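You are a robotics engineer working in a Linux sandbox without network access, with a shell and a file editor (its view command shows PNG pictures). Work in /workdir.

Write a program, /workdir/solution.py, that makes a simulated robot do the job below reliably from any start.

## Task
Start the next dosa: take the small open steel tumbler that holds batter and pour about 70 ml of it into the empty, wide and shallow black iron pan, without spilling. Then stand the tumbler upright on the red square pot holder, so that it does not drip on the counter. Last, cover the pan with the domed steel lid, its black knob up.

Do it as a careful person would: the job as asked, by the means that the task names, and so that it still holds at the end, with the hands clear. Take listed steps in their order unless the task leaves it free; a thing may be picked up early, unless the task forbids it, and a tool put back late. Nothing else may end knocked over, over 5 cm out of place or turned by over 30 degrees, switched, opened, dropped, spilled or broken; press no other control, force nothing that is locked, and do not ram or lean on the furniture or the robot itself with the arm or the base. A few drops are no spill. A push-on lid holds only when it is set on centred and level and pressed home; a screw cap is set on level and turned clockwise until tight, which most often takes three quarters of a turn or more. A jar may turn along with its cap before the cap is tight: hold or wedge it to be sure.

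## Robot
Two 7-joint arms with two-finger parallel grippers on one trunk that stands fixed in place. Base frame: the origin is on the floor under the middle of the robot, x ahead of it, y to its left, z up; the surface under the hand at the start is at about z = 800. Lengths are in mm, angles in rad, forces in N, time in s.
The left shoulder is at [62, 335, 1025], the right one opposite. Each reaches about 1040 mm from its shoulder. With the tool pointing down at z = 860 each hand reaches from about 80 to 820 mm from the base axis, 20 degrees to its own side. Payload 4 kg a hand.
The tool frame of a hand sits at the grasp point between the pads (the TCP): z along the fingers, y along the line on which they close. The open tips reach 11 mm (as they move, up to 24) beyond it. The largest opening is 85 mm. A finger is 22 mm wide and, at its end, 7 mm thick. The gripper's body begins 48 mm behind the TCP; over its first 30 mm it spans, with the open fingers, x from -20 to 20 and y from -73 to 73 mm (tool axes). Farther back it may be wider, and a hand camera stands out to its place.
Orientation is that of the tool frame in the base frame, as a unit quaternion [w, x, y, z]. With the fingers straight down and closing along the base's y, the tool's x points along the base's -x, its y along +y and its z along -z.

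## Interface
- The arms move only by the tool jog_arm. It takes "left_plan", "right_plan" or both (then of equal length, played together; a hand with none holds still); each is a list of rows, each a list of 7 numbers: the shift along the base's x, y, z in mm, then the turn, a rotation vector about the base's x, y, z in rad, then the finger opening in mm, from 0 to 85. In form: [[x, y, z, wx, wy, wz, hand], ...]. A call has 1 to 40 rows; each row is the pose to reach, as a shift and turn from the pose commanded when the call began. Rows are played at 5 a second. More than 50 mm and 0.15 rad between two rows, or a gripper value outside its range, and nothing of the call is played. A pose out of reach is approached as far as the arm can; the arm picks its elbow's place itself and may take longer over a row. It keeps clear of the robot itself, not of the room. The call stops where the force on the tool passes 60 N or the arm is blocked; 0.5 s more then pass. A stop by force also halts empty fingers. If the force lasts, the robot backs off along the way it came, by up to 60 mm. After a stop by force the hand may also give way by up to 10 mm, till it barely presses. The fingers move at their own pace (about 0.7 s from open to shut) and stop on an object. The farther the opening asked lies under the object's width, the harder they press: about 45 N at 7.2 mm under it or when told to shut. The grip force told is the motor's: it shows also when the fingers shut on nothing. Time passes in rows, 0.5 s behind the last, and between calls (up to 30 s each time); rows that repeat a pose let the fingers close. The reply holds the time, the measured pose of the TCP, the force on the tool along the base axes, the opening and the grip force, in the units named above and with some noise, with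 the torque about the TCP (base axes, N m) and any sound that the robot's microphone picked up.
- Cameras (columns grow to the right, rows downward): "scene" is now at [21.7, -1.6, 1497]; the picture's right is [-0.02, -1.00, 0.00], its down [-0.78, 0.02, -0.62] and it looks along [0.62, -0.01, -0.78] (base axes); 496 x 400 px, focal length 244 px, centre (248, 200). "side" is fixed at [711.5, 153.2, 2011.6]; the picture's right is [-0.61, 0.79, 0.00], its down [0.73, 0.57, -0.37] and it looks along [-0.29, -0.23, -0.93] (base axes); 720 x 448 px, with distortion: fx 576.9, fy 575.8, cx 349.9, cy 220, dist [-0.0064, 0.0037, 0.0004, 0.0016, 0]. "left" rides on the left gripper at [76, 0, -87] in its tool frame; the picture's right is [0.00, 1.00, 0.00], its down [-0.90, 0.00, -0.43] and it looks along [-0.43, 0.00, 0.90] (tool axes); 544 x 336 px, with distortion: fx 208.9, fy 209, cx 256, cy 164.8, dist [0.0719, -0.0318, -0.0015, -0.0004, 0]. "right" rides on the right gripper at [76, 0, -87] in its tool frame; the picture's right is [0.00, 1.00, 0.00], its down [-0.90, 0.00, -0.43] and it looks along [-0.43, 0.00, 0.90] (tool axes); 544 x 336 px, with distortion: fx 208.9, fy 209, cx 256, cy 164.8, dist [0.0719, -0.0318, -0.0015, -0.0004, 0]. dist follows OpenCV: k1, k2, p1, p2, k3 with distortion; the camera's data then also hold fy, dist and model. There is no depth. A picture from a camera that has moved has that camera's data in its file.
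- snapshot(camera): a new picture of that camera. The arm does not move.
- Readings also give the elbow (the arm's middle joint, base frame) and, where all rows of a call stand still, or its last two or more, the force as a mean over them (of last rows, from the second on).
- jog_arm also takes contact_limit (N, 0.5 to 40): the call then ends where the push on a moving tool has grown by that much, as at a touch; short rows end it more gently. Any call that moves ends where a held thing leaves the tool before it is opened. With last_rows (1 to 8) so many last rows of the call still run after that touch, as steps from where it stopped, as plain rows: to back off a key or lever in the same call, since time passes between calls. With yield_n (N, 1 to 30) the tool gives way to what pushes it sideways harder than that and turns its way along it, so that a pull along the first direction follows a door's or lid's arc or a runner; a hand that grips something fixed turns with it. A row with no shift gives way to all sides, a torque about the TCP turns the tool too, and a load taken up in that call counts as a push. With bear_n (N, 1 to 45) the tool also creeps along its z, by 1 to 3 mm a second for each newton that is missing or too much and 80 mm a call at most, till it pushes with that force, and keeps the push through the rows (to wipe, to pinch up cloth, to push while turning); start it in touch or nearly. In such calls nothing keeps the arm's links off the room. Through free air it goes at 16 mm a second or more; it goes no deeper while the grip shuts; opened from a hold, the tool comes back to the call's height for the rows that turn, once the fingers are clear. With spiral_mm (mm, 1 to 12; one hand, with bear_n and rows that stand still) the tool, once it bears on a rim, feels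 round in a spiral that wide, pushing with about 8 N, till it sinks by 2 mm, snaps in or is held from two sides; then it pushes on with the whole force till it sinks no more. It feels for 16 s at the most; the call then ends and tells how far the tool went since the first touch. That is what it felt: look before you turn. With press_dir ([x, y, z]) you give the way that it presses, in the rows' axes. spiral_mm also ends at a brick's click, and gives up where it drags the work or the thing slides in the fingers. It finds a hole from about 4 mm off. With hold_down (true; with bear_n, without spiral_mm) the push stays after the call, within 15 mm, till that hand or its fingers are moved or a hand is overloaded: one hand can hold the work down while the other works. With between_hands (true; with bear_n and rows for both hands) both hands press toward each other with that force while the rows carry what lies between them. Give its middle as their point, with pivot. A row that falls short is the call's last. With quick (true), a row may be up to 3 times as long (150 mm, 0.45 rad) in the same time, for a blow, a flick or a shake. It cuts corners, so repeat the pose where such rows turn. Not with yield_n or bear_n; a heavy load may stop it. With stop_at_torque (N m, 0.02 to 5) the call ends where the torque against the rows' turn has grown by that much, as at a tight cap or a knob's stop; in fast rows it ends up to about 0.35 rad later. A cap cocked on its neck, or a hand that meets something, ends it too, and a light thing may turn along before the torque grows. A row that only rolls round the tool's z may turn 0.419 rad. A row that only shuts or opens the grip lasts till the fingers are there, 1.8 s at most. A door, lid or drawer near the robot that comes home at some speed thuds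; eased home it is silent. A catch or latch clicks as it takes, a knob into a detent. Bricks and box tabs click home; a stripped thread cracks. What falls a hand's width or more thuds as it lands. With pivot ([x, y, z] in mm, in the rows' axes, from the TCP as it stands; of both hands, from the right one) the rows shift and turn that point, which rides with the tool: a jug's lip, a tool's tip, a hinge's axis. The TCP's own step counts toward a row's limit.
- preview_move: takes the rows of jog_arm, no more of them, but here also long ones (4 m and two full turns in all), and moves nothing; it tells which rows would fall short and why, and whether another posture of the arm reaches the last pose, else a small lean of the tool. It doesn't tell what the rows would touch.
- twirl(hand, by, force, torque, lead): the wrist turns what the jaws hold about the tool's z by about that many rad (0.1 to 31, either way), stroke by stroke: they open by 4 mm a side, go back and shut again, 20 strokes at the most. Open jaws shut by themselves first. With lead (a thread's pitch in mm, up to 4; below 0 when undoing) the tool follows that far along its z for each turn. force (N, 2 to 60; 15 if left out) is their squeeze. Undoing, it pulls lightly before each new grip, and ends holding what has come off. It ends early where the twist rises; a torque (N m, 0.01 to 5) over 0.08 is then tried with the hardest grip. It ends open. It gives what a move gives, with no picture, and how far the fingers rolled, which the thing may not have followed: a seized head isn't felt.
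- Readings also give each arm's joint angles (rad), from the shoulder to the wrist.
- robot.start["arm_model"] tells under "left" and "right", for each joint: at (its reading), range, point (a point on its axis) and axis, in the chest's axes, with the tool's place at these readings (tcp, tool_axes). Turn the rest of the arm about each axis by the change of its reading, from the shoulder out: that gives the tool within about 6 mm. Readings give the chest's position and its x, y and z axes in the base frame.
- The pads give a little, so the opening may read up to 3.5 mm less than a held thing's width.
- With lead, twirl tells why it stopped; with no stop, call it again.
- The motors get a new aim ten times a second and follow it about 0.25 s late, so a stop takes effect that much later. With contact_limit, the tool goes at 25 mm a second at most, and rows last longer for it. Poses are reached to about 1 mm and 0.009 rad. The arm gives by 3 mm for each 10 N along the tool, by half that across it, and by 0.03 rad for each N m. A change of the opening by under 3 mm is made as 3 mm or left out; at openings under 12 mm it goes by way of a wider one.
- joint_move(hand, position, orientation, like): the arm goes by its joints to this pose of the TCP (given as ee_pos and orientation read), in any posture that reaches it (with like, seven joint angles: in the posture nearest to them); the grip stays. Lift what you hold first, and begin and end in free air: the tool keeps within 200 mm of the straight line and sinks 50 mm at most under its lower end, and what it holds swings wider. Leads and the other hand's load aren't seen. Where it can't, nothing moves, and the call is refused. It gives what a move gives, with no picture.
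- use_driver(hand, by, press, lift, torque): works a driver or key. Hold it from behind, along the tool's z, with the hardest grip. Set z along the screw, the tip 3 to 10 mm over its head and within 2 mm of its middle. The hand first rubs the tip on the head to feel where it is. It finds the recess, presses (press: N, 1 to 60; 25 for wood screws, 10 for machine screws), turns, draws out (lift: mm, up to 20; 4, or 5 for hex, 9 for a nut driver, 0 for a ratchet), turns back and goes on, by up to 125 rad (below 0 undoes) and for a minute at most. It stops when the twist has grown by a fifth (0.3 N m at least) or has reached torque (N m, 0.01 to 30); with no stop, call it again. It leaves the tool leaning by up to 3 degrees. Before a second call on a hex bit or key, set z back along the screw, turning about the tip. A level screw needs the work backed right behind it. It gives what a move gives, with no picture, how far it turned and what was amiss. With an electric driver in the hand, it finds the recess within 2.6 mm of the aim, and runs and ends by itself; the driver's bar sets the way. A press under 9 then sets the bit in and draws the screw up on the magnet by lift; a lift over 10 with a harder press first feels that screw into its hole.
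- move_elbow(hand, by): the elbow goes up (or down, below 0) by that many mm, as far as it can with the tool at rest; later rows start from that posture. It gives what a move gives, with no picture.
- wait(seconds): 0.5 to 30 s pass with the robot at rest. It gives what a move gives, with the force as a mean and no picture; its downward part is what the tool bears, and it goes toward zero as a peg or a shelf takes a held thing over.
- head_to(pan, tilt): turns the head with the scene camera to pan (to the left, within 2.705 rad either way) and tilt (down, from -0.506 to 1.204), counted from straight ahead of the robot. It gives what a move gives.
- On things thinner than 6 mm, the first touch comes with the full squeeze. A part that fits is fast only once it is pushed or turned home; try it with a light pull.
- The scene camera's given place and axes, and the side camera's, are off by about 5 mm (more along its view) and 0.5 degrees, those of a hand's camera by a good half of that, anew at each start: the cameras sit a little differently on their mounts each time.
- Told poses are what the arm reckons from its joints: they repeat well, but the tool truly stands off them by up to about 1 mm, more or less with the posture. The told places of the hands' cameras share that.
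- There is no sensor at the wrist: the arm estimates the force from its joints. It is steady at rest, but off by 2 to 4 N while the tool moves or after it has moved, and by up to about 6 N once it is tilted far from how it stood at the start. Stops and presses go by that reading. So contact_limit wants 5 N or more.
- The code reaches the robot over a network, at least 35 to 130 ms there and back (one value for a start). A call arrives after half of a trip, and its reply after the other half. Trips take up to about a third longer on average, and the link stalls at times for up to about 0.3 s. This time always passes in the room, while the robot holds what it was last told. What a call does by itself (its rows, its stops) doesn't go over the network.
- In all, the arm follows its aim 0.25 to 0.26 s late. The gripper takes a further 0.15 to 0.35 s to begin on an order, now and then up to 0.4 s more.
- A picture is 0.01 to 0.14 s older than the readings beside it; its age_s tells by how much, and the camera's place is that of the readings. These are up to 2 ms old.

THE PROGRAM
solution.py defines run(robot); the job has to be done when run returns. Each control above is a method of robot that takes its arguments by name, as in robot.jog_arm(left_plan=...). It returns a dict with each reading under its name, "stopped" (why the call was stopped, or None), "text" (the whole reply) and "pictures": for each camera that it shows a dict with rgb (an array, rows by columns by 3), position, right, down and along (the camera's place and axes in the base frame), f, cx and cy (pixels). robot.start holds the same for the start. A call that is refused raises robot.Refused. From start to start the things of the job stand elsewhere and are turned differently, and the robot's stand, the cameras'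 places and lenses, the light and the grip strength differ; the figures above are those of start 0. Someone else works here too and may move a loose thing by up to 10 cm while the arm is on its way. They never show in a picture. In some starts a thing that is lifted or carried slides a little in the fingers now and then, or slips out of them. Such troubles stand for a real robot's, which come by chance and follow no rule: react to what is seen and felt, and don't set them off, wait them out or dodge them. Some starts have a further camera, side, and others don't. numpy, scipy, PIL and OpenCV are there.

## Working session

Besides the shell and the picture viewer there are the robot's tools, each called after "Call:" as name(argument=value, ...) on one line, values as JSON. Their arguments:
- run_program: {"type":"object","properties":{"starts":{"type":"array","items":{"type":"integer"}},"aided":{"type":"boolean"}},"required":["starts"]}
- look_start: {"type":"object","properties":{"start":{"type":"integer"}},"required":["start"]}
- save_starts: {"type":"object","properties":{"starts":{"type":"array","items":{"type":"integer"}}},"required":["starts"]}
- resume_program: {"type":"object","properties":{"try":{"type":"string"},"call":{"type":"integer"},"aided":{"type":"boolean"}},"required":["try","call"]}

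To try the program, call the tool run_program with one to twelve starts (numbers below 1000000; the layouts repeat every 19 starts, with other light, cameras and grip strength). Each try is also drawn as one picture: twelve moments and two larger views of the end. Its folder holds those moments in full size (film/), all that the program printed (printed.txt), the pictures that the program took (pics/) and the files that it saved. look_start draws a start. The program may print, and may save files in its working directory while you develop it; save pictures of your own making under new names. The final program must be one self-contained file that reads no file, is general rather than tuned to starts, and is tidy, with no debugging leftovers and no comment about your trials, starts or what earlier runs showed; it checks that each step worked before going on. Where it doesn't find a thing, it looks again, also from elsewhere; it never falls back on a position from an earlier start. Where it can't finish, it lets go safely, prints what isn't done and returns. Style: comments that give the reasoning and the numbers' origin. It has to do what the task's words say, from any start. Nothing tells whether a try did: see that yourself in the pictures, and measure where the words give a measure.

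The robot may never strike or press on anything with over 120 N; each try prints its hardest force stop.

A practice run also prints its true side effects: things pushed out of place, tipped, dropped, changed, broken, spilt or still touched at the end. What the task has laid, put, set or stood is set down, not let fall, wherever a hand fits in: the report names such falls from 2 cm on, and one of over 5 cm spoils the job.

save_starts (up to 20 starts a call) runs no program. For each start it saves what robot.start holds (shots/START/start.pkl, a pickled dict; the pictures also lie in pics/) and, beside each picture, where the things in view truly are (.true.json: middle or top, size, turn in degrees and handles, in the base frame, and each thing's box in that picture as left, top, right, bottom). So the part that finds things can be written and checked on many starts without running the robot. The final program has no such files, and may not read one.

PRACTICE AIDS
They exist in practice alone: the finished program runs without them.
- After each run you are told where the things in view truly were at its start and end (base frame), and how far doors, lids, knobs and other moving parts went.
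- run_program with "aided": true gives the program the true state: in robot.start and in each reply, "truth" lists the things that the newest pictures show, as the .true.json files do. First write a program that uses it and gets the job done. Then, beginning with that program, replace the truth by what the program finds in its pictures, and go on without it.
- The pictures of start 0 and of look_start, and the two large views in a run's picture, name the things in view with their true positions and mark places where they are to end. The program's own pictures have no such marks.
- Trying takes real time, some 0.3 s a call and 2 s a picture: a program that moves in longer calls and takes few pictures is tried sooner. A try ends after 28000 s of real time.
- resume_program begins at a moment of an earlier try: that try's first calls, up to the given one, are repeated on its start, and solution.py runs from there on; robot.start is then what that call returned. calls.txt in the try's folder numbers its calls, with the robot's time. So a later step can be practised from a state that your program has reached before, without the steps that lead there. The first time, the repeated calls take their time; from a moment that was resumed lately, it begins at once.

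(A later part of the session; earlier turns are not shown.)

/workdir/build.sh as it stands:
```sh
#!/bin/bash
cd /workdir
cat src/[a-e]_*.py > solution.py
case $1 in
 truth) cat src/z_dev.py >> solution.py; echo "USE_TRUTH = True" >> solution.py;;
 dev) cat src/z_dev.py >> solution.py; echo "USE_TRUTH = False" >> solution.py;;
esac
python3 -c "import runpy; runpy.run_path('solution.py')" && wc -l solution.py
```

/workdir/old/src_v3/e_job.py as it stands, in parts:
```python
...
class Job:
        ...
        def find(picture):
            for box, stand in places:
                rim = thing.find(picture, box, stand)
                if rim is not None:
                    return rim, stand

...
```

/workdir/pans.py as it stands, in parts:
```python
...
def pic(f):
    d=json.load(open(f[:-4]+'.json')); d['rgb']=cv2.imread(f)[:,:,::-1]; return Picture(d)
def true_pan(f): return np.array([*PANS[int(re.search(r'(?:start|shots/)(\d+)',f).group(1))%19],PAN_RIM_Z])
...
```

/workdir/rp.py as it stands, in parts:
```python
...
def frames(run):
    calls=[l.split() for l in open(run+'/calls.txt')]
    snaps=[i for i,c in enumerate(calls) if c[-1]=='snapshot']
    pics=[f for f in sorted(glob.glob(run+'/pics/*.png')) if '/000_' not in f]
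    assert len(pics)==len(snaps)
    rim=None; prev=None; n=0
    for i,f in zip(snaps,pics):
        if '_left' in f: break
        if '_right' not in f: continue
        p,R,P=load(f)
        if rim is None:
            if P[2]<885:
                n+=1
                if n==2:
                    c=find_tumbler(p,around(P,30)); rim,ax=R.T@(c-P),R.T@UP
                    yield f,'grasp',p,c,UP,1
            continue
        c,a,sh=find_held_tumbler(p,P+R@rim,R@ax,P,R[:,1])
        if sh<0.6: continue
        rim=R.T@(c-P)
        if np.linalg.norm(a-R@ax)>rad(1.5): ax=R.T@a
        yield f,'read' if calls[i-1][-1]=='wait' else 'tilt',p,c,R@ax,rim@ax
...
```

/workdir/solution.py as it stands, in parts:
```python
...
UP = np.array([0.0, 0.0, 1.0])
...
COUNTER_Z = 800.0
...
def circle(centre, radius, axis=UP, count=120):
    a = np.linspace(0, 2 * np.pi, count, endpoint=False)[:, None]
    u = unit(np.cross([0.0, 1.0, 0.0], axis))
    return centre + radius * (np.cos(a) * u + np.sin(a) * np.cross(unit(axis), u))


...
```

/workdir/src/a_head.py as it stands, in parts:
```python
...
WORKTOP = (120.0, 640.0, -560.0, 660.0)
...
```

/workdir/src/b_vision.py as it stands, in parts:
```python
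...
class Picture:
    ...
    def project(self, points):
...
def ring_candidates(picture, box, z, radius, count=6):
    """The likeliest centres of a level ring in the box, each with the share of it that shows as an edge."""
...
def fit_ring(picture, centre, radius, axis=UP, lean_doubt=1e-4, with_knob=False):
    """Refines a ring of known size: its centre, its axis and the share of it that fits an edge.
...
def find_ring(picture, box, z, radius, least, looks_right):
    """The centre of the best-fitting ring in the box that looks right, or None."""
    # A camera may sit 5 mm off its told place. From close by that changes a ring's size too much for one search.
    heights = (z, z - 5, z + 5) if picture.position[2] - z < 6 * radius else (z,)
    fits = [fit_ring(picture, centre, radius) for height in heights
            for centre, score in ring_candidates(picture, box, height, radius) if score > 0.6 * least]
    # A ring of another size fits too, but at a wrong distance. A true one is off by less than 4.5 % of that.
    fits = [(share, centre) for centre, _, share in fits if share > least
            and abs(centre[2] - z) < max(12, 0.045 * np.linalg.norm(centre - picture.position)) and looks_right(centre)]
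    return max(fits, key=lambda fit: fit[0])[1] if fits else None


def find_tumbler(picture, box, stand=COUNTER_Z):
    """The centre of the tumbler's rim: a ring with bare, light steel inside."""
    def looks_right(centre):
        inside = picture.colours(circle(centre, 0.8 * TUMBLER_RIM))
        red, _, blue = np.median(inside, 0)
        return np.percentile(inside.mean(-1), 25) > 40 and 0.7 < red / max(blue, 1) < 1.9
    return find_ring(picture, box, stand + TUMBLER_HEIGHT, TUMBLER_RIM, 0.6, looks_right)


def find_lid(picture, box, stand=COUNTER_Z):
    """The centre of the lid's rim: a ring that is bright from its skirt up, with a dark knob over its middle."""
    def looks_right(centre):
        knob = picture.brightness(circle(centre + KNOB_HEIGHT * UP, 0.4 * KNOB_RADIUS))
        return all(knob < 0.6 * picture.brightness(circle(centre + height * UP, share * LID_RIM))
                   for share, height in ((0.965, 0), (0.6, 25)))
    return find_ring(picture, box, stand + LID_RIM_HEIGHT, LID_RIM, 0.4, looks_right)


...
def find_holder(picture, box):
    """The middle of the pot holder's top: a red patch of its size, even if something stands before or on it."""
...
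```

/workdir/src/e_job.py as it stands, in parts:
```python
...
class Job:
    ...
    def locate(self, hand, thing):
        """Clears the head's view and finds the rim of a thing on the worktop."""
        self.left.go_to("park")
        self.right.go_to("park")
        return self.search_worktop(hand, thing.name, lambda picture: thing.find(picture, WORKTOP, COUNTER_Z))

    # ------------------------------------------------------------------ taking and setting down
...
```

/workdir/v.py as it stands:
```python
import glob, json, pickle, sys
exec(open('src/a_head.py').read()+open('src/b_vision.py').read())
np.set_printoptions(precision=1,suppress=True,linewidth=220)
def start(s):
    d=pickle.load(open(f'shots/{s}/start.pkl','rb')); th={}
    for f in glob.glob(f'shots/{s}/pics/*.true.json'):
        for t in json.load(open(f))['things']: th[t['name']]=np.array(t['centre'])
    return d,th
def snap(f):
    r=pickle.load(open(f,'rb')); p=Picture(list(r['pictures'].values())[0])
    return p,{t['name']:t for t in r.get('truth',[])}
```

View /workdir/viz/missed.png

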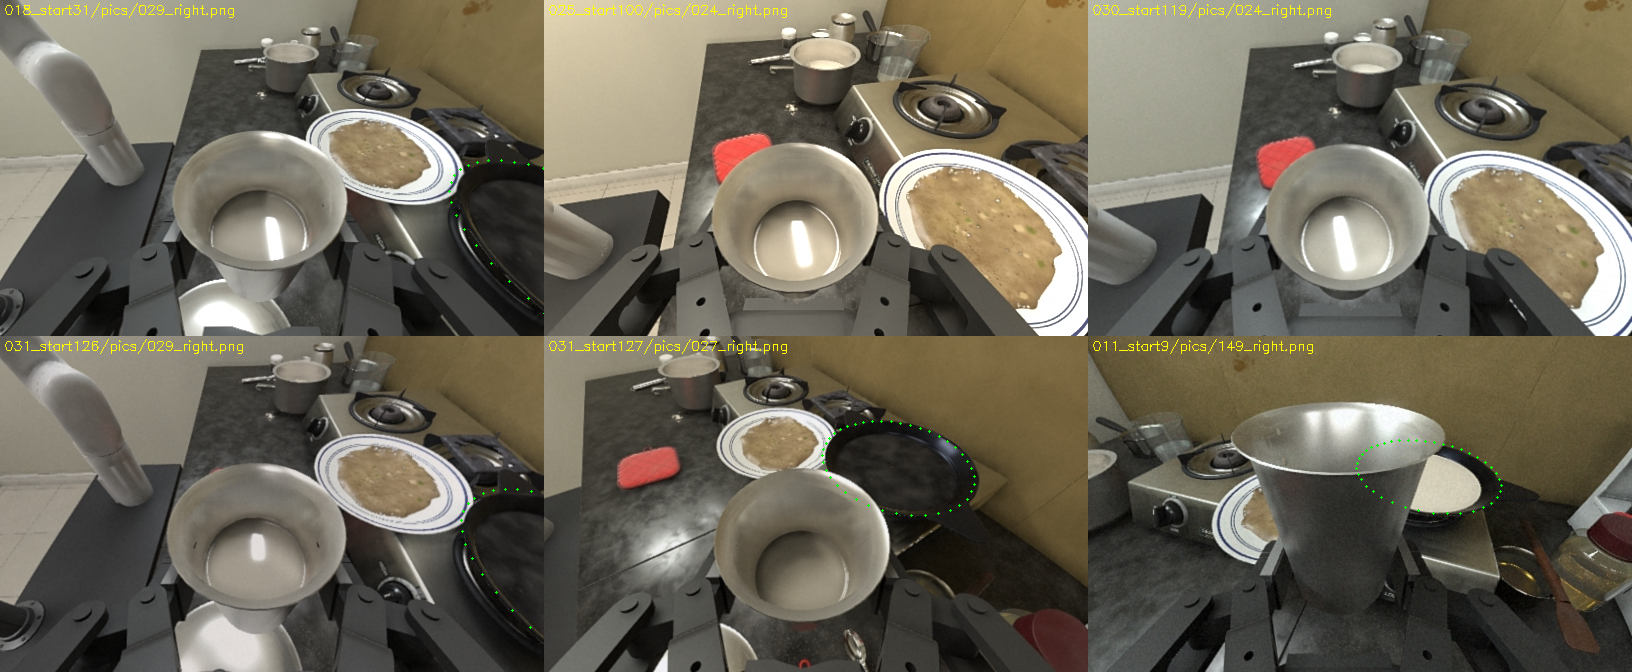

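```bash
cd /workdir; cat > t39.py <<'EOF'
import pans
from pans import *
import v, rp
def all_fits(picture, box, z, radius, least, looks_right):
    heights = (z, z - 5, z + 5) if picture.position[2] - z < 6 * radius else (z,)
    fits = [fit_ring(picture, centre, radius) for height in heights for centre, score in ring_candidates(picture, box, height, radius) if score > 0.6 * least]
    return sorted([(share, tuple(centre.round())) for centre, _, share in fits if share > least and abs(centre[2] - z) < max(12, 0.045 * np.linalg.norm(centre - picture.position)) and looks_right(centre)],reverse=True)
v.find_ring=all_fits
def one(f):
    p=pic(f); return f,v.find_tumbler(p,WORKTOP),v.find_lid(p,WORKTOP),find_holder(p,WORKTOP)
if __name__=='__main__':
    from multiprocessing import Pool
    cv2.setNumThreads(1)
    fs=[]
    for run in sorted(glob.glob('runs/01[78]_*')+glob.glob('runs/025_*')+glob.glob('runs/03[01]_*')):
        s=sorted(glob.glob(run+'/pics/*_scene.png')); fs+=[s[1],s[-2],s[-1]]
    with Pool() as P: R=P.map(one,fs,4)
    for k,n in ((1,'tumbler'),(2,'lid')):
        for j,when in enumerate(('first view','before lid','end')):
            S=R[j::3]; best=[r[k][0][0] for r in S if r[k]]
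            print(n,when,'found in',len(best),'of',len(S),'share',np.round(np.percentile(best,[0,10,50]),2).tolist() if best else '')
            for r in S:
                o=[(round(float(s),2),[int(x) for x in c]) for s,c in r[k] if np.hypot(c[0]-r[k][0][1][0],c[1]-r[k][0][1][1])>20 or (n=='lid' and when=='end')]
                if o: print('    other',r[0][5:],'best %.2f'%r[k][0][0],[int(x) for x in r[k][0][1]],o[:3])
    print('holder missed',[r[0] for r in R if r[3] is None])
EOF
time OMP_NUM_THREADS=1 OPENBLAS_NUM_THREADS=1 timeout 560 python3 t39.py
```

```text
tumbler first view found in 47 of 47 share [0.81, 0.94, 1.0]
    other 017_start14/pics/006_scene.png best 0.91 [258, 184, 893] [(0.76, [268, -46, 879]), (0.69, [265, -23, 885]), (0.68, [567, -150, 896])]
    other 017_start21/pics/006_scene.png best 1.00 [324, -61, 899] [(0.64, [587, 303, 909])]
    other 017_start23/pics/006_scene.png best 1.00 [418, -33, 906] [(0.65, [562, -155, 906]), (0.63, [581, -154, 927])]
    other 017_start24/pics/006_scene.png best 1.00 [443, 158, 907] [(0.82, [285, -21, 874]), (0.72, [270, 0, 911]), (0.69, [625, -36, 897])]
    other 018_start27/pics/006_scene.png best 0.98 [379, 28, 904] [(0.69, [646, -126, 885])]
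    other 018_start28/pics/006_scene.png best 1.00 [342, -54, 899] [(0.66, [643, -80, 877])]
    other 018_start32/pics/006_scene.png best 0.99 [278, 202, 903] [(0.62, [584, -154, 920])]
    other 018_start33/pics/006_scene.png best 0.89 [260, 181, 903] [(0.69, [668, -339, 862])]
    other 018_start34/pics/006_scene.png best 1.00 [355, 107, 896] [(0.62, [562, -144, 903])]
    other 018_start36/pics/006_scene.png best 0.81 [242, 177, 898] [(0.63, [631, -53, 878]), (0.62, [336, 2, 864])]
    other 025_start101/pics/006_scene.png best 1.00 [346, -5, 901] [(0.61, [578, 45, 913])]
    other 025_start102/pics/006_scene.png best 1.00 [328, 88, 906] [(0.66, [578, -200, 922])]
    other 025_start104/pics/006_scene.png best 0.97 [347, -61, 899] [(0.67, [419, -301, 910]), (0.64, [607, 32, 894])]
    other 025_start105/pics/006_scene.png best 1.00 [228, 47, 900] [(0.67, [555, -146, 894])]
    other 025_start108/pics/006_scene.png best 1.00 [282, 197, 902] [(0.62, [581, -157, 926])]
    other 025_start109/pics/006_scene.png best 0.91 [251, 186, 897] [(0.72, [249, -19, 923])]
    other 030_start110/pics/006_scene.png best 1.00 [348, 112, 902] [(0.67, [595, -152, 906])]
    other 030_start111/pics/006_scene.png best 1.00 [284, -3, 906] [(0.61, [551, -150, 908])]
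    other 030_start114/pics/006_scene.png best 1.00 [429, -4, 900] [(0.72, [568, -155, 876])]
    other 030_start115/pics/006_scene.png best 1.00 [374, 99, 906] [(0.7, [577, -101, 927]), (0.66, [261, -9, 895])]
    other 030_start116/pics/006_scene.png best 1.00 [321, -63, 892] [(0.67, [591, -208, 896])]
    other 030_start117/pics/006_scene.png best 1.00 [468, 76, 922] [(0.74, [646, -85, 883])]
    other 030_start118/pics/006_scene.png best 0.98 [409, -32, 904] [(0.66, [558, -153, 896])]
    other 030_start119/pics/006_scene.png best 0.97 [449, 161, 921] [(0.7, [288, 4, 894])]
    other 031_start120/pics/006_scene.png best 1.00 [351, -12, 899] [(0.61, [602, -149, 897])]
    other 031_start122/pics/006_scene.png best 1.00 [368, 22, 912] [(0.63, [653, -108, 897])]
    other 031_start124/pics/006_scene.png best 1.00 [246, 48, 903] [(0.68, [567, -147, 909])]
    other 031_start125/pics/006_scene.png best 1.00 [298, 39, 898] [(0.64, [560, -422, 919])]
    other 031_start128/pics/006_scene.png best 0.99 [264, 176, 894] [(0.7, [602, -165, 899]), (0.65, [264, -29, 899])]
tumbler before lid found in 47 of 47 share [0.82, 0.89, 0.93]
    other 017_start14/pics/108_scene.png best 0.94 [435, 257, 915] [(0.71, [264, -22, 892]), (0.62, [566, -147, 896])]
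    other 017_start18/pics/110_scene.png best 0.93 [301, 273, 917] [(0.68, [557, -102, 905]), (0.66, [636, -276, 895])]
    other 017_start21/pics/107_scene.png best 0.93 [374, 297, 901] [(0.64, [564, -201, 892])]
    other 017_start22/pics/111_scene.png best 0.90 [427, 285, 926] [(0.66, [622, 362, 916]), (0.61, [607, 45, 893])]
    other 017_start23/pics/148_scene.png best 0.97 [405, 416, 906] [(0.67, [567, -157, 900])]
    other 017_start24/pics/109_scene.png best 0.92 [371, 462, 916] [(0.72, [628, -36, 894]), (0.72, [628, -36, 894]), (0.71, [269, 0, 915])]
    other 018_start25/pics/108_scene.png best 0.88 [318, 292, 907] [(0.71, [646, -79, 883])]
    other 018_start28/pics/109_scene.png best 0.83 [361, 233, 892] [(0.62, [628, -79, 891])]
    other 018_start31/pics/109_scene.png best 0.96 [353, 287, 908] [(0.64, [623, -268, 914])]
    other 018_start34/pics/224_scene.png best 0.93 [456, 361, 919] [(0.66, [567, -147, 895])]
    other 018_start36/pics/110_scene.png best 0.99 [393, 369, 918] [(0.66, [632, -53, 877])]
    other 025_start104/pics/109_scene.png best 0.90 [375, 221, 882] [(0.72, [599, 31, 901])]
    other 025_start108/pics/127_scene.png best 0.97 [357, 348, 925] [(0.66, [585, -159, 921])]
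    other 025_start109/pics/109_scene.png best 0.90 [424, 257, 910] [(0.7, [252, -20, 915])]
    other 030_start110/pics/171_scene.png best 0.99 [456, 384, 918] [(0.65, [586, -148, 915])]
    other 030_start112/pics/111_scene.png best 0.95 [386, 356, 912] [(0.63, [328, -2, 881])]
    other 030_start113/pics/158_scene.png best 0.91 [299, 296, 919] [(0.72, [542, -93, 918]), (0.61, [628, -267, 896])]
    other 030_start115/pics/129_scene.png best 0.93 [438, 327, 923] [(0.72, [579, -102, 925])]
    other 030_start117/pics/108_scene.png best 0.91 [432, 270, 928] [(0.73, [639, -85, 890])]
    other 030_start119/pics/111_scene.png best 1.00 [391, 477, 923] [(0.74, [291, 5, 895])]
    other 031_start120/pics/252_scene.png best 0.88 [331, 282, 896] [(0.61, [622, -55, 924])]
    other 031_start122/pics/112_scene.png best 0.97 [451, 379, 923] [(0.65, [614, 304, 919])]
    other 031_start124/pics/110_scene.png best 0.90 [332, 356, 921] [(0.68, [576, -150, 899]), (0.61, [597, -149, 920])]
    other 031_start126/pics/132_scene.png best 0.88 [346, 291, 900] [(0.72, [282, -29, 890])]
    other 031_start128/pics/151_scene.png best 0.94 [464, 239, 895] [(0.72, [265, -30, 890])]
tumbler end found in 46 of 47 share [0.82, 0.89, 0.93]
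    other 017_start18/pics/144_scene.png best 0.95 [302, 273, 917] [(0.67, [636, -276, 895])]
    other 017_start22/pics/145_scene.png best 0.90 [427, 285, 926] [(0.71, [634, -75, 893])]
    other 017_start23/pics/181_scene.png best 0.97 [405, 416, 906] [(0.63, [583, -155, 925]), (0.63, [569, -156, 898])]
    other 017_start24/pics/143_scene.png best 0.92 [371, 463, 916] [(0.74, [627, -36, 895])]
    other 018_start26/pics/144_scene.png best 0.97 [417, 296, 921] [(0.64, [577, -195, 930])]
    other 018_start28/pics/143_scene.png best 0.86 [361, 233, 892] [(0.62, [622, 351, 916])]
    other 018_start31/pics/143_scene.png best 0.94 [354, 288, 907] [(0.66, [626, -270, 910]), (0.64, [555, -98, 912])]
    other 018_start32/pics/181_scene.png best 0.99 [357, 358, 926] [(0.65, [579, -152, 924])]
    other 018_start33/pics/142_scene.png best 0.96 [436, 250, 925] [(0.7, [671, -340, 859]), (0.68, [569, -148, 892])]
    other 018_start34/pics/256_scene.png best 0.93 [456, 361, 919] [(0.72, [570, -148, 893])]
    other 025_start101/pics/143_scene.png best 0.93 [319, 287, 895] [(0.7, [591, 44, 899])]
    other 025_start104/pics/143_scene.png best 0.90 [374, 221, 882] [(0.67, [604, 31, 897])]
    other 025_start105/pics/143_scene.png best 0.93 [286, 352, 917] [(0.65, [555, -147, 894])]
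    other 025_start108/pics/160_scene.png best 0.93 [357, 349, 924] [(0.63, [583, -158, 924])]
    other 025_start109/pics/143_scene.png best 0.89 [425, 258, 910] [(0.63, [665, -340, 859])]
    other 030_start110/pics/203_scene.png best 0.99 [456, 384, 918] [(0.71, [596, -152, 905])]
    other 030_start114/pics/144_scene.png best 0.91 [386, 293, 899] [(0.7, [576, -157, 867]), (0.62, [586, -155, 901])]
    other 030_start115/pics/162_scene.png best 0.93 [438, 328, 923] [(0.71, [563, -101, 897])]
    other 030_start116/pics/145_scene.png best 0.92 [363, 282, 888] [(0.67, [587, -206, 899])]
    other 030_start117/pics/142_scene.png best 0.93 [432, 271, 928] [(0.64, [595, -15, 904])]
    other 031_start121/pics/144_scene.png best 0.99 [404, 309, 920] [(0.68, [572, -185, 930])]
    other 031_start122/pics/146_scene.png best 0.97 [451, 380, 923] [(0.66, [616, 305, 918])]
    other 031_start124/pics/144_scene.png best 0.90 [332, 356, 921] [(0.62, [578, -149, 896])]
    other 031_start126/pics/165_scene.png best 0.88 [346, 291, 900] [(0.74, [556, -99, 901])]
    other 031_start128/pics/184_scene.png best 0.93 [464, 239, 896] [(0.7, [600, -164, 902])]
lid first view found in 47 of 47 share [1.0, 1.0, 1.0]
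    other 018_start36/pics/006_scene.png best 1.00 [404, -63, 806] [(0.52, [642, -83, 797])]
    other 030_start112/pics/006_scene.png best 1.00 [401, -69, 805] [(0.52, [634, -91, 797])]
lid before lid found in 47 of 47 share [1.0, 1.0, 1.0]
    other 030_start112/pics/111_scene.png best 1.00 [401, -69, 805] [(0.47, [631, -89, 800]), (0.45, [630, -89, 801])]
    other 031_start127/pics/110_scene.png best 1.00 [318, -196, 802] [(0.57, [609, -97, 810]), (0.57, [609, -97, 811]), (0.57, [609, -97, 810])]
lid end found in 1 of 47 share [0.59, 0.59, 0.59]
    other 025_start106/pics/139_scene.png best 0.59 [583, 357, 834] [(0.59, [583, 357, 834])]
holder missed []
real	1m19.205s
user	2m29.190s
sys	0m6.508s
```

```bash
cd /workdir; python3 - <<'EOF'
p='src/b_vision.py'; s=open(p).read()
s=s.replace('def find_tumbler(picture, box, stand=COUNTER_Z):','def find_tumbler(picture, box, stand, least=0.6):').replace('TUMBLER_RIM, 0.6, looks_right)','TUMBLER_RIM, least, looks_right)')
s=s.replace('def find_lid(picture, box, stand=COUNTER_Z):','def find_lid(picture, box, stand, least=0.4):').replace('LID_RIM, 0.4, looks_right)','LID_RIM, least, looks_right)')
s=s.replace('''    """The centre of the best-fitting ring in the box that looks right, or None."""''','''    """The centre of the best ring in the box that fits by the least share and looks right, or None."""''')
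open(p,'w').write(s)
p='src/e_job.py'; s=open(p).read()
s=s.replace('''        """Clears the head's view and finds the rim of a thing on the worktop."""
''','''        """Clears the head's view and finds the rim of a thing on the worktop.

        In so wide a field a stove knob or a glint may fit three quarters of a ring, so more is asked for.
        """
''')
s=s.replace('lambda picture: thing.find(picture, WORKTOP, COUNTER_Z))','lambda picture: thing.find(picture, WORKTOP, COUNTER_Z, 0.77))')
open(p,'w').write(s)
EOF
./build.sh; awk 'length>120' solution.py; grep -n "find_tumbler(\|find_lid(\|\.find(" solution.py
sed -i 's/find_tumbler(p,around(P,30));/find_tumbler(p,around(P,30),COUNTER_Z);/' rp.py
cat > t40.py <<'EOF'
from pans import *
def one(f):
    p=pic(f); r=[]
    for fn in (find_tumbler,find_lid):
        a,b=fn(p,WORKTOP,COUNTER_Z),fn(p,WORKTOP,COUNTER_Z,0.77)
        r.append('none' if b is None else 'same' if np.linalg.norm(a-b)<5 else 'differs')
    return f,r
if __name__=='__main__':
    from multiprocessing import Pool
    import collections
    cv2.setNumThreads(1); fs=[]
    for run in sorted(glob.glob('runs/01[78]_*')+glob.glob('runs/025_*')+glob.glob('runs/03[01]_*')):
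        s=sorted(glob.glob(run+'/pics/*_scene.png')); fs+=[s[1],s[-2]]
    with Pool() as P: R=P.map(one,fs,4)
    print(collections.Counter(tuple(r) for f,r in R),[(f,r) for f,r in R if r!=['same','same']])
EOF
OMP_NUM_THREADS=1 OPENBLAS_NUM_THREADS=1 python3 t40.py
cat > drips.py <<'EOF'
# what has become brighter between the first and the last parked head view, outside the three things that are meant to change
from pans import *
T=[]
for run in sys.argv[2:]:
    s=sorted(glob.glob(run+'/pics/*_scene.png')); a=pic(s[1])
    b=[q for q in map(pic,s[-3:]) if np.abs(q.axes-a.axes).max()<0.01][-1]
    A,B=(cv2.GaussianBlur(x.rgb,(0,0),.7) for x in (a,b)); B=B*np.median(A)/np.median(B)
    up=(B.mean(-1)-cv2.dilate(A.mean(-1),np.ones((3,3))))>14
    mask=np.zeros(up.shape,np.uint8); h=find_holder(b,WORKTOP); t=true_pan(run)
    for pts in (np.vstack([circle(t,128),circle(t+70*UP,30)]),np.vstack([circle(h,62),circle(h+100*UP,68)])):
        cv2.fillConvexPoly(mask,cv2.convexHull(a.project(pts).astype(np.int32)),1)
    up&=mask==0; up[300:]=False
    n,lab,st,ce=cv2.connectedComponentsWithStats(up.astype(np.uint8))
    print(run[-3:],[(int(c[0]),int(c[1]),int(x[4])) for c,x in zip(ce[1:],st[1:])])
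    im=b.rgb[:,:,::-1].astype(np.uint8).copy()
    for c in ce[1:]: cv2.circle(im,(int(c[0]),int(c[1])),7,(0,255,0),1)
    im=im[60:290,90:410]; cv2.putText(im,run[-3:],(4,16),0,.5,(0,255,255),1); T.append(im)
while len(T)%5: T.append(T[0]*0)
cv2.imwrite(sys.argv[1],np.vstack([np.hstack(T[i:i+5]) for i in range(0,len(T),5)]))
EOF
python3 drips.py viz/drips.png runs/025_* runs/030_* runs/031_*
```

```text
1047 solution.py
226:def find_tumbler(picture, box, stand, least=0.6):
235:def find_lid(picture, box, stand, least=0.4):
796:        return self.search_worktop(hand, thing.name, lambda picture: thing.find(picture, WORKTOP, COUNTER_Z, 0.77))
812:            seen = thing.find(hand.look(), around(rim, 130), stand)
829:        seen = thing.find(picture, around(rim, 30), stand)
946:        rim = find_tumbler(picture, around(holder, 60), HOLDER_TOP)
967:        lid = find_lid(picture, around(self.pan, 30), LID_SEAT_Z)
979:            askew = ASKEW_LID.find(picture, around(self.pan, 100), LID_SEAT_Z)
Counter({('same', 'same'): 94}) []
100 [(30, 0, 1), (238, 118, 13), (228, 124, 4), (358, 134, 1), (454, 144, 2), (432, 158, 1), (293, 163, 1), (428, 175, 1), (492, 184, 2), (208, 223, 112), (199, 219, 2)]
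101 [(236, 136, 2), (251, 150, 69), (388, 148, 2), (486, 167, 7), (260, 245, 1), (258, 252, 29), (252, 255, 2), (308, 278, 1)]
102 [(271, 148, 1), (0, 186, 1), (363, 252, 4), (224, 271, 229), (240, 259, 1), (236, 267, 1), (237, 272, 1), (220, 280, 2)]
103 [(260, 152, 3), (264, 154, 2), (242, 239, 10), (248, 243, 54), (288, 284, 2)]
104 [(257, 154, 2), (273, 248, 46), (267, 252, 1)]
105 [(253, 153, 49), (275, 156, 2), (461, 162, 1), (24, 187, 10), (241, 293, 165), (252, 288, 2), (227, 297, 1)]
106 [(262, 158, 29), (281, 157, 1), (248, 269, 143), (239, 267, 1)]
107 [(225, 285, 350), (225, 297, 1)]
108 [(255, 110, 11), (263, 108, 1), (282, 111, 1), (190, 280, 662), (198, 265, 4)]
109 [(252, 153, 2), (256, 154, 1), (282, 254, 1), (196, 288, 560), (182, 296, 1)]
110 [(9, 28, 1), (447, 146, 1), (53, 184, 3), (226, 249, 75), (221, 255, 1)]
111 [(466, 124, 1), (65, 141, 1), (25, 194, 1), (313, 199, 1), (259, 269, 76), (268, 263, 7), (249, 274, 5), (261, 275, 1), (253, 276, 1), (263, 277, 1)]
112 [(198, 293, 312), (172, 291, 4)]
113 [(239, 158, 1), (242, 159, 1), (246, 160, 1), (34, 183, 4), (218, 243, 76), (209, 238, 3), (209, 247, 7), (212, 247, 8)]
114 [(263, 154, 85), (292, 149, 3), (289, 151, 1), (322, 168, 3), (244, 203, 3), (260, 226, 1), (255, 236, 46), (317, 250, 2)]
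115 [(246, 161, 1), (232, 233, 8), (220, 237, 1), (234, 237, 2), (224, 239, 4), (230, 242, 33), (236, 239, 5), (221, 244, 16), (236, 242, 4), (231, 247, 1)]
116 [(307, 149, 3), (261, 151, 1), (284, 155, 56), (263, 152, 1), (281, 258, 1), (279, 260, 1), (275, 266, 31), (284, 262, 1)]
117 [(41, 129, 1), (251, 141, 1), (231, 223, 112), (241, 219, 1), (228, 222, 1)]
118 [(260, 156, 2), (255, 158, 1), (147, 183, 2), (267, 234, 1), (264, 239, 7)]
119 [(252, 99, 121), (203, 228, 184), (191, 221, 8), (197, 221, 1), (211, 223, 1), (198, 240, 1), (202, 242, 11), (206, 240, 1), (309, 293, 4)]
120 [(11, 11, 1), (78, 11, 3), (80, 14, 1), (458, 137, 3), (247, 149, 1), (249, 150, 1), (256, 152, 11), (272, 153, 1), (268, 154, 5), (50, 197, 2), (261, 243, 2), (259, 250, 20), (254, 252, 2)]
121 [(495, 21, 1), (260, 159, 2), (264, 160, 1), (267, 161, 1), (333, 239, 1), (232, 244, 1), (227, 254, 138), (221, 259, 1)]
122 [(258, 152, 1), (260, 153, 1), (263, 154, 1), (266, 155, 2), (276, 156, 1), (243, 241, 16), (250, 243, 45)]
123 [(248, 106, 9), (254, 104, 2), (243, 109, 1), (237, 113, 4), (235, 117, 1), (234, 120, 2), (405, 134, 1), (196, 142, 14), (250, 140, 1), (211, 154, 726), (190, 145, 8), (190, 162, 2), (11, 171, 2), (17, 170, 1), (485, 170, 1), (2, 187, 1), (218, 192, 14), (278, 252, 1), (280, 252, 1), (275, 260, 77), (492, 293, 6)]
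124 [(253, 118, 17), (279, 118, 1), (281, 119, 1), (283, 120, 1), (245, 122, 1), (465, 130, 1), (242, 286, 186), (250, 279, 2), (251, 282, 2), (251, 285, 1), (255, 284, 1), (257, 291, 1)]
125 [(31, 4, 4), (247, 156, 1), (254, 158, 11), (62, 167, 6), (50, 189, 1), (61, 200, 1), (244, 263, 113)]
126 [(240, 150, 1), (243, 151, 3), (257, 152, 1), (254, 181, 1), (310, 200, 1), (224, 283, 411), (239, 274, 1), (238, 283, 2)]
127 [(256, 160, 6), (260, 161, 2), (267, 161, 3), (275, 160, 1), (443, 192, 1), (199, 269, 420)]
128 [(71, 142, 2), (200, 283, 513)]
```

View /workdir/viz/drips.png

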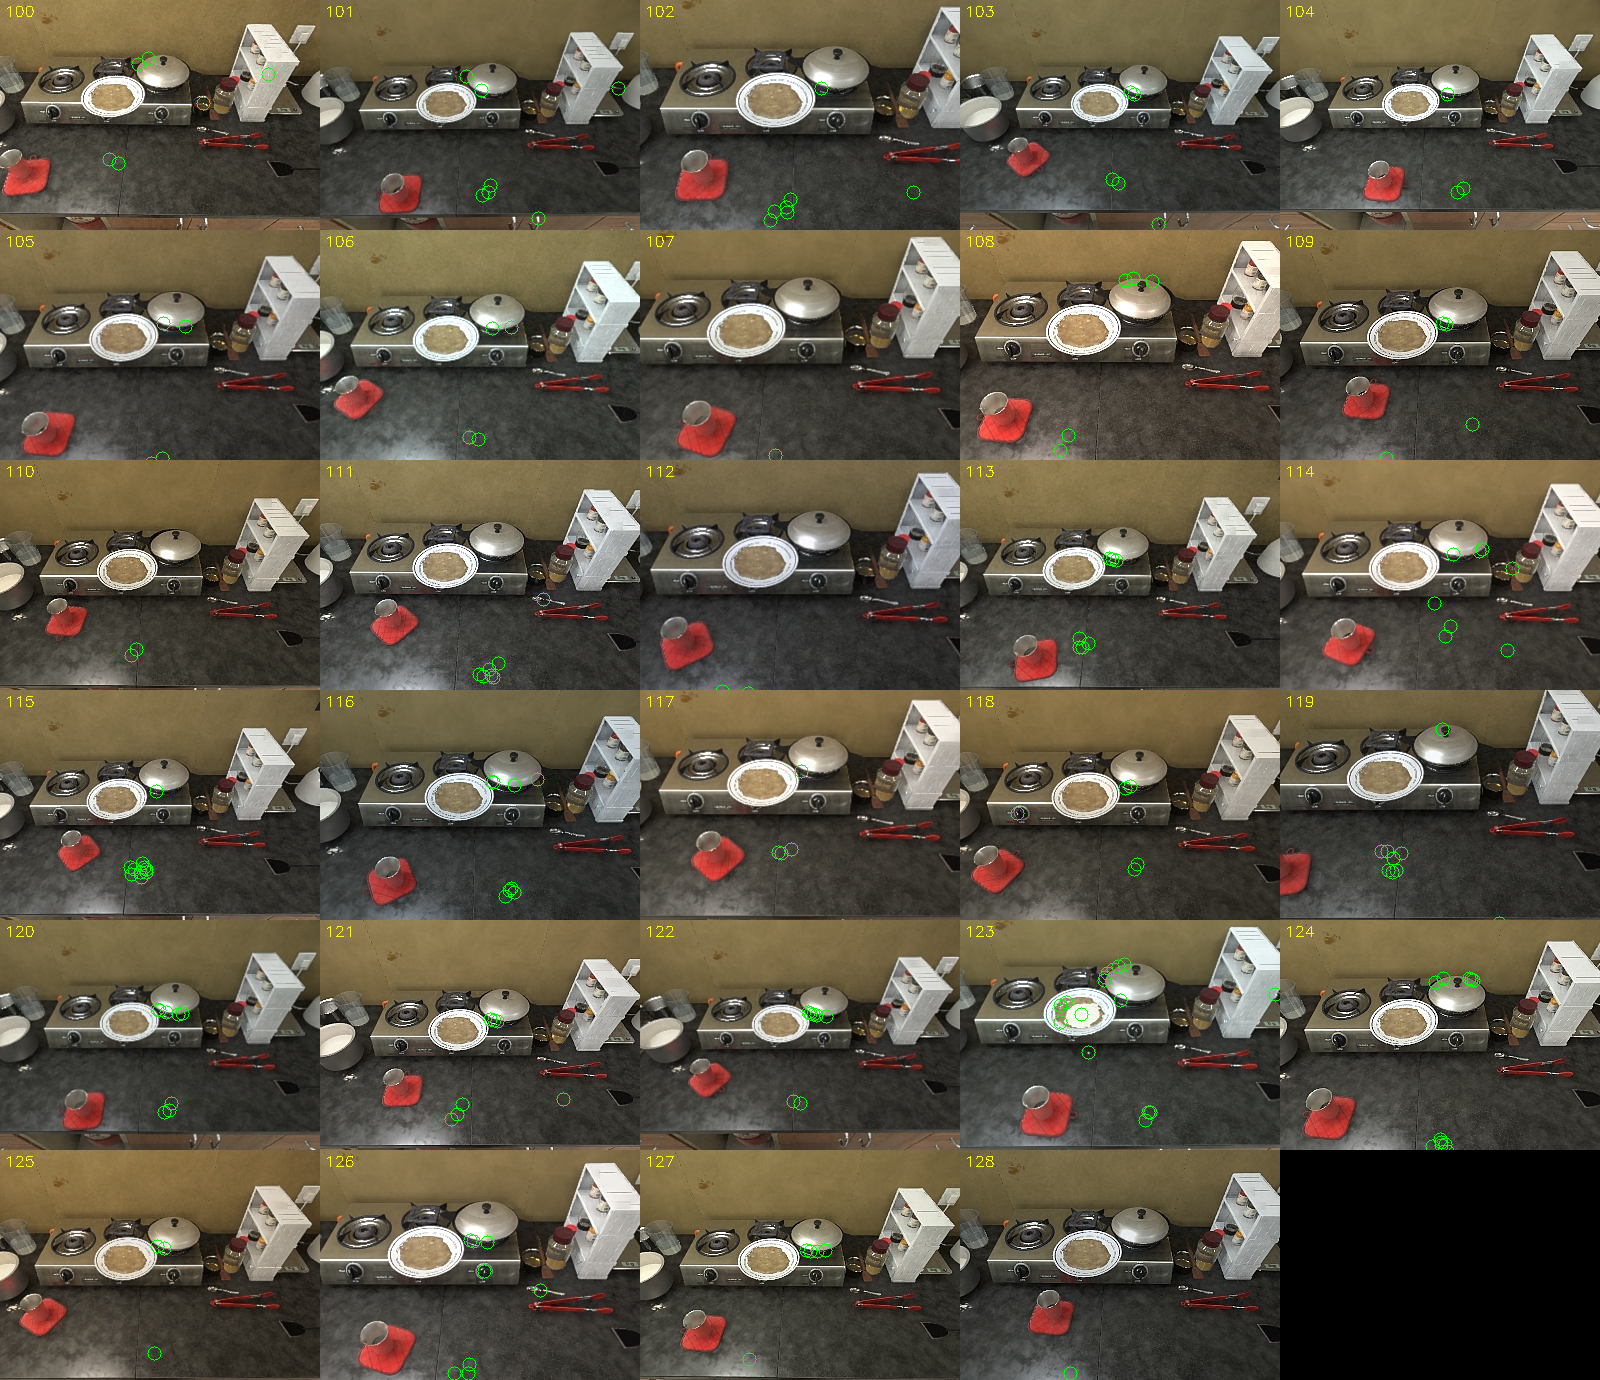

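```bash
cd /workdir; cp solution.py old/final_v3.py; diff old/final_v2.py solution.py; grep -c "def run" solution.py
```

```text
215c215
<     """The centre of the best-fitting ring in the box that looks right, or None."""
---
>     """The centre of the best ring in the box that fits by the least share and looks right, or None."""
226c226
< def find_tumbler(picture, box, stand=COUNTER_Z):
---
> def find_tumbler(picture, box, stand, least=0.6):
232c232
<     return find_ring(picture, box, stand + TUMBLER_HEIGHT, TUMBLER_RIM, 0.6, looks_right)
---
>     return find_ring(picture, box, stand + TUMBLER_HEIGHT, TUMBLER_RIM, least, looks_right)
235c235
< def find_lid(picture, box, stand=COUNTER_Z):
---
> def find_lid(picture, box, stand, least=0.4):
241c241
<     return find_ring(picture, box, stand + LID_RIM_HEIGHT, LID_RIM, 0.4, looks_right)
---
>     return find_ring(picture, box, stand + LID_RIM_HEIGHT, LID_RIM, least, looks_right)
262a263,268
> def pan_shades(picture, rim):
>     """How bright the wall and the floor are of a pan that has its rim's centre at rim."""
>     floor = rim + (DOSA_Z - PAN_RIM_Z) * UP
>     return picture.brightness(circle(rim - 5 * UP, PAN_RIM - 7)), picture.brightness(circle(floor, 0.6 * DOSA_RADIUS))
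> 
> 
264,266c270,288
<     """The centre of the pan's rim: by the pale disc of batter in it, if there is one, else by the rim itself."""
<     def wall(centre):
<         return picture.brightness(circle(centre - 5 * UP, PAN_RIM - 7))
---
>     """The centre of the pan's rim.
> 
>     Its wall has at most 0.4 of the picture's brightness and 0.8 of its own floor's. The plate and the
>     burners make rings too, but have no such dark wall.
>     """
>     def looks_right(rim):
>         wall, floor = pan_shades(picture, rim)
>         return wall < 0.46 * picture.rgb.mean() and wall < 0.87 * floor
>     return find_ring(picture, box, PAN_RIM_Z, PAN_RIM, 0.45, looks_right)
> 
> 
> def find_filled_pan(picture, box):
>     """The same, and more exactly, by the disc of batter in it.
> 
>     The batter is 8 times as bright as the wall round it; the white plate is only 2.5 times as bright as the stove.
>     """
>     def looks_right(dosa):
>         wall, floor = pan_shades(picture, dosa + rise)
>         return floor > 4 * wall
269,274c291,292
<     dosa = find_ring(picture, box, DOSA_Z, DOSA_RADIUS, 0.5,
<                      lambda centre: wall(centre + rise) < 0.4 * picture.brightness(circle(centre, 0.8 * DOSA_RADIUS)))
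<     if dosa is not None:
<         return dosa + rise
<     # The pan's wall is black all round, unlike that of the plate beside it.
<     return find_ring(picture, box, PAN_RIM_Z, PAN_RIM, 0.3, lambda centre: wall(centre) < 0.55 * picture.rgb.mean())
---
>     dosa = find_ring(picture, box, DOSA_Z, DOSA_RADIUS, 0.65, looks_right)
>     return None if dosa is None else dosa + rise
759c777
<     def locate_pan(self, hand):
---
>     def locate_pan(self, hand, find):
762c780
<             return None if guess is None else find_pan(hand.look_at(guess), around(guess, 130))
---
>             return None if guess is None else find(hand.look_at(guess), around(guess, 130))
764,768c782,787
<         self.pan = confirm(self.pan)
<         if self.pan is None:
<             self.pan = self.search("pan", lambda picture: confirm(find_pan(picture, STOVE)),
<                                    self.hand_views(hand, STOVE), self.head_views())
<         return self.pan
---
>         seen = confirm(self.pan)
>         if seen is None:
>             seen = self.search("pan", lambda picture: confirm(find(picture, STOVE)),
>                                self.hand_views(hand, STOVE), self.head_views())
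>         self.pan = seen
>         return seen
771c790,793
<         """Clears the head's view and finds the rim of a thing on the worktop."""
---
>         """Clears the head's view and finds the rim of a thing on the worktop.
> 
>         In so wide a field a stove knob or a glint may fit three quarters of a ring, so more is asked for.
>         """
774c796
<         return self.search_worktop(hand, thing.name, lambda picture: thing.find(picture, WORKTOP, COUNTER_Z))
---
>         return self.search_worktop(hand, thing.name, lambda picture: thing.find(picture, WORKTOP, COUNTER_Z, 0.77))
885c907
<         spout = Spout(self.right, self.locate_pan(self.right))
---
>         spout = Spout(self.right, self.locate_pan(self.right, find_pan))
892a915
>                 self.check_batter_in_pan()
900a924,928
>     def check_batter_in_pan(self):
>         """The level tells only that batter has left the tumbler, not where it went."""
>         self.search("poured batter", lambda picture: find_filled_pan(picture, around(self.pan, 130)),
>                     [self.right.look_at(self.pan)], self.hand_views(self.right, STOVE), self.head_views())
> 
959c987
<         pan = flat(self.locate_pan(hand))
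---
>         pan = flat(self.locate_pan(hand, find_filled_pan))
1
```

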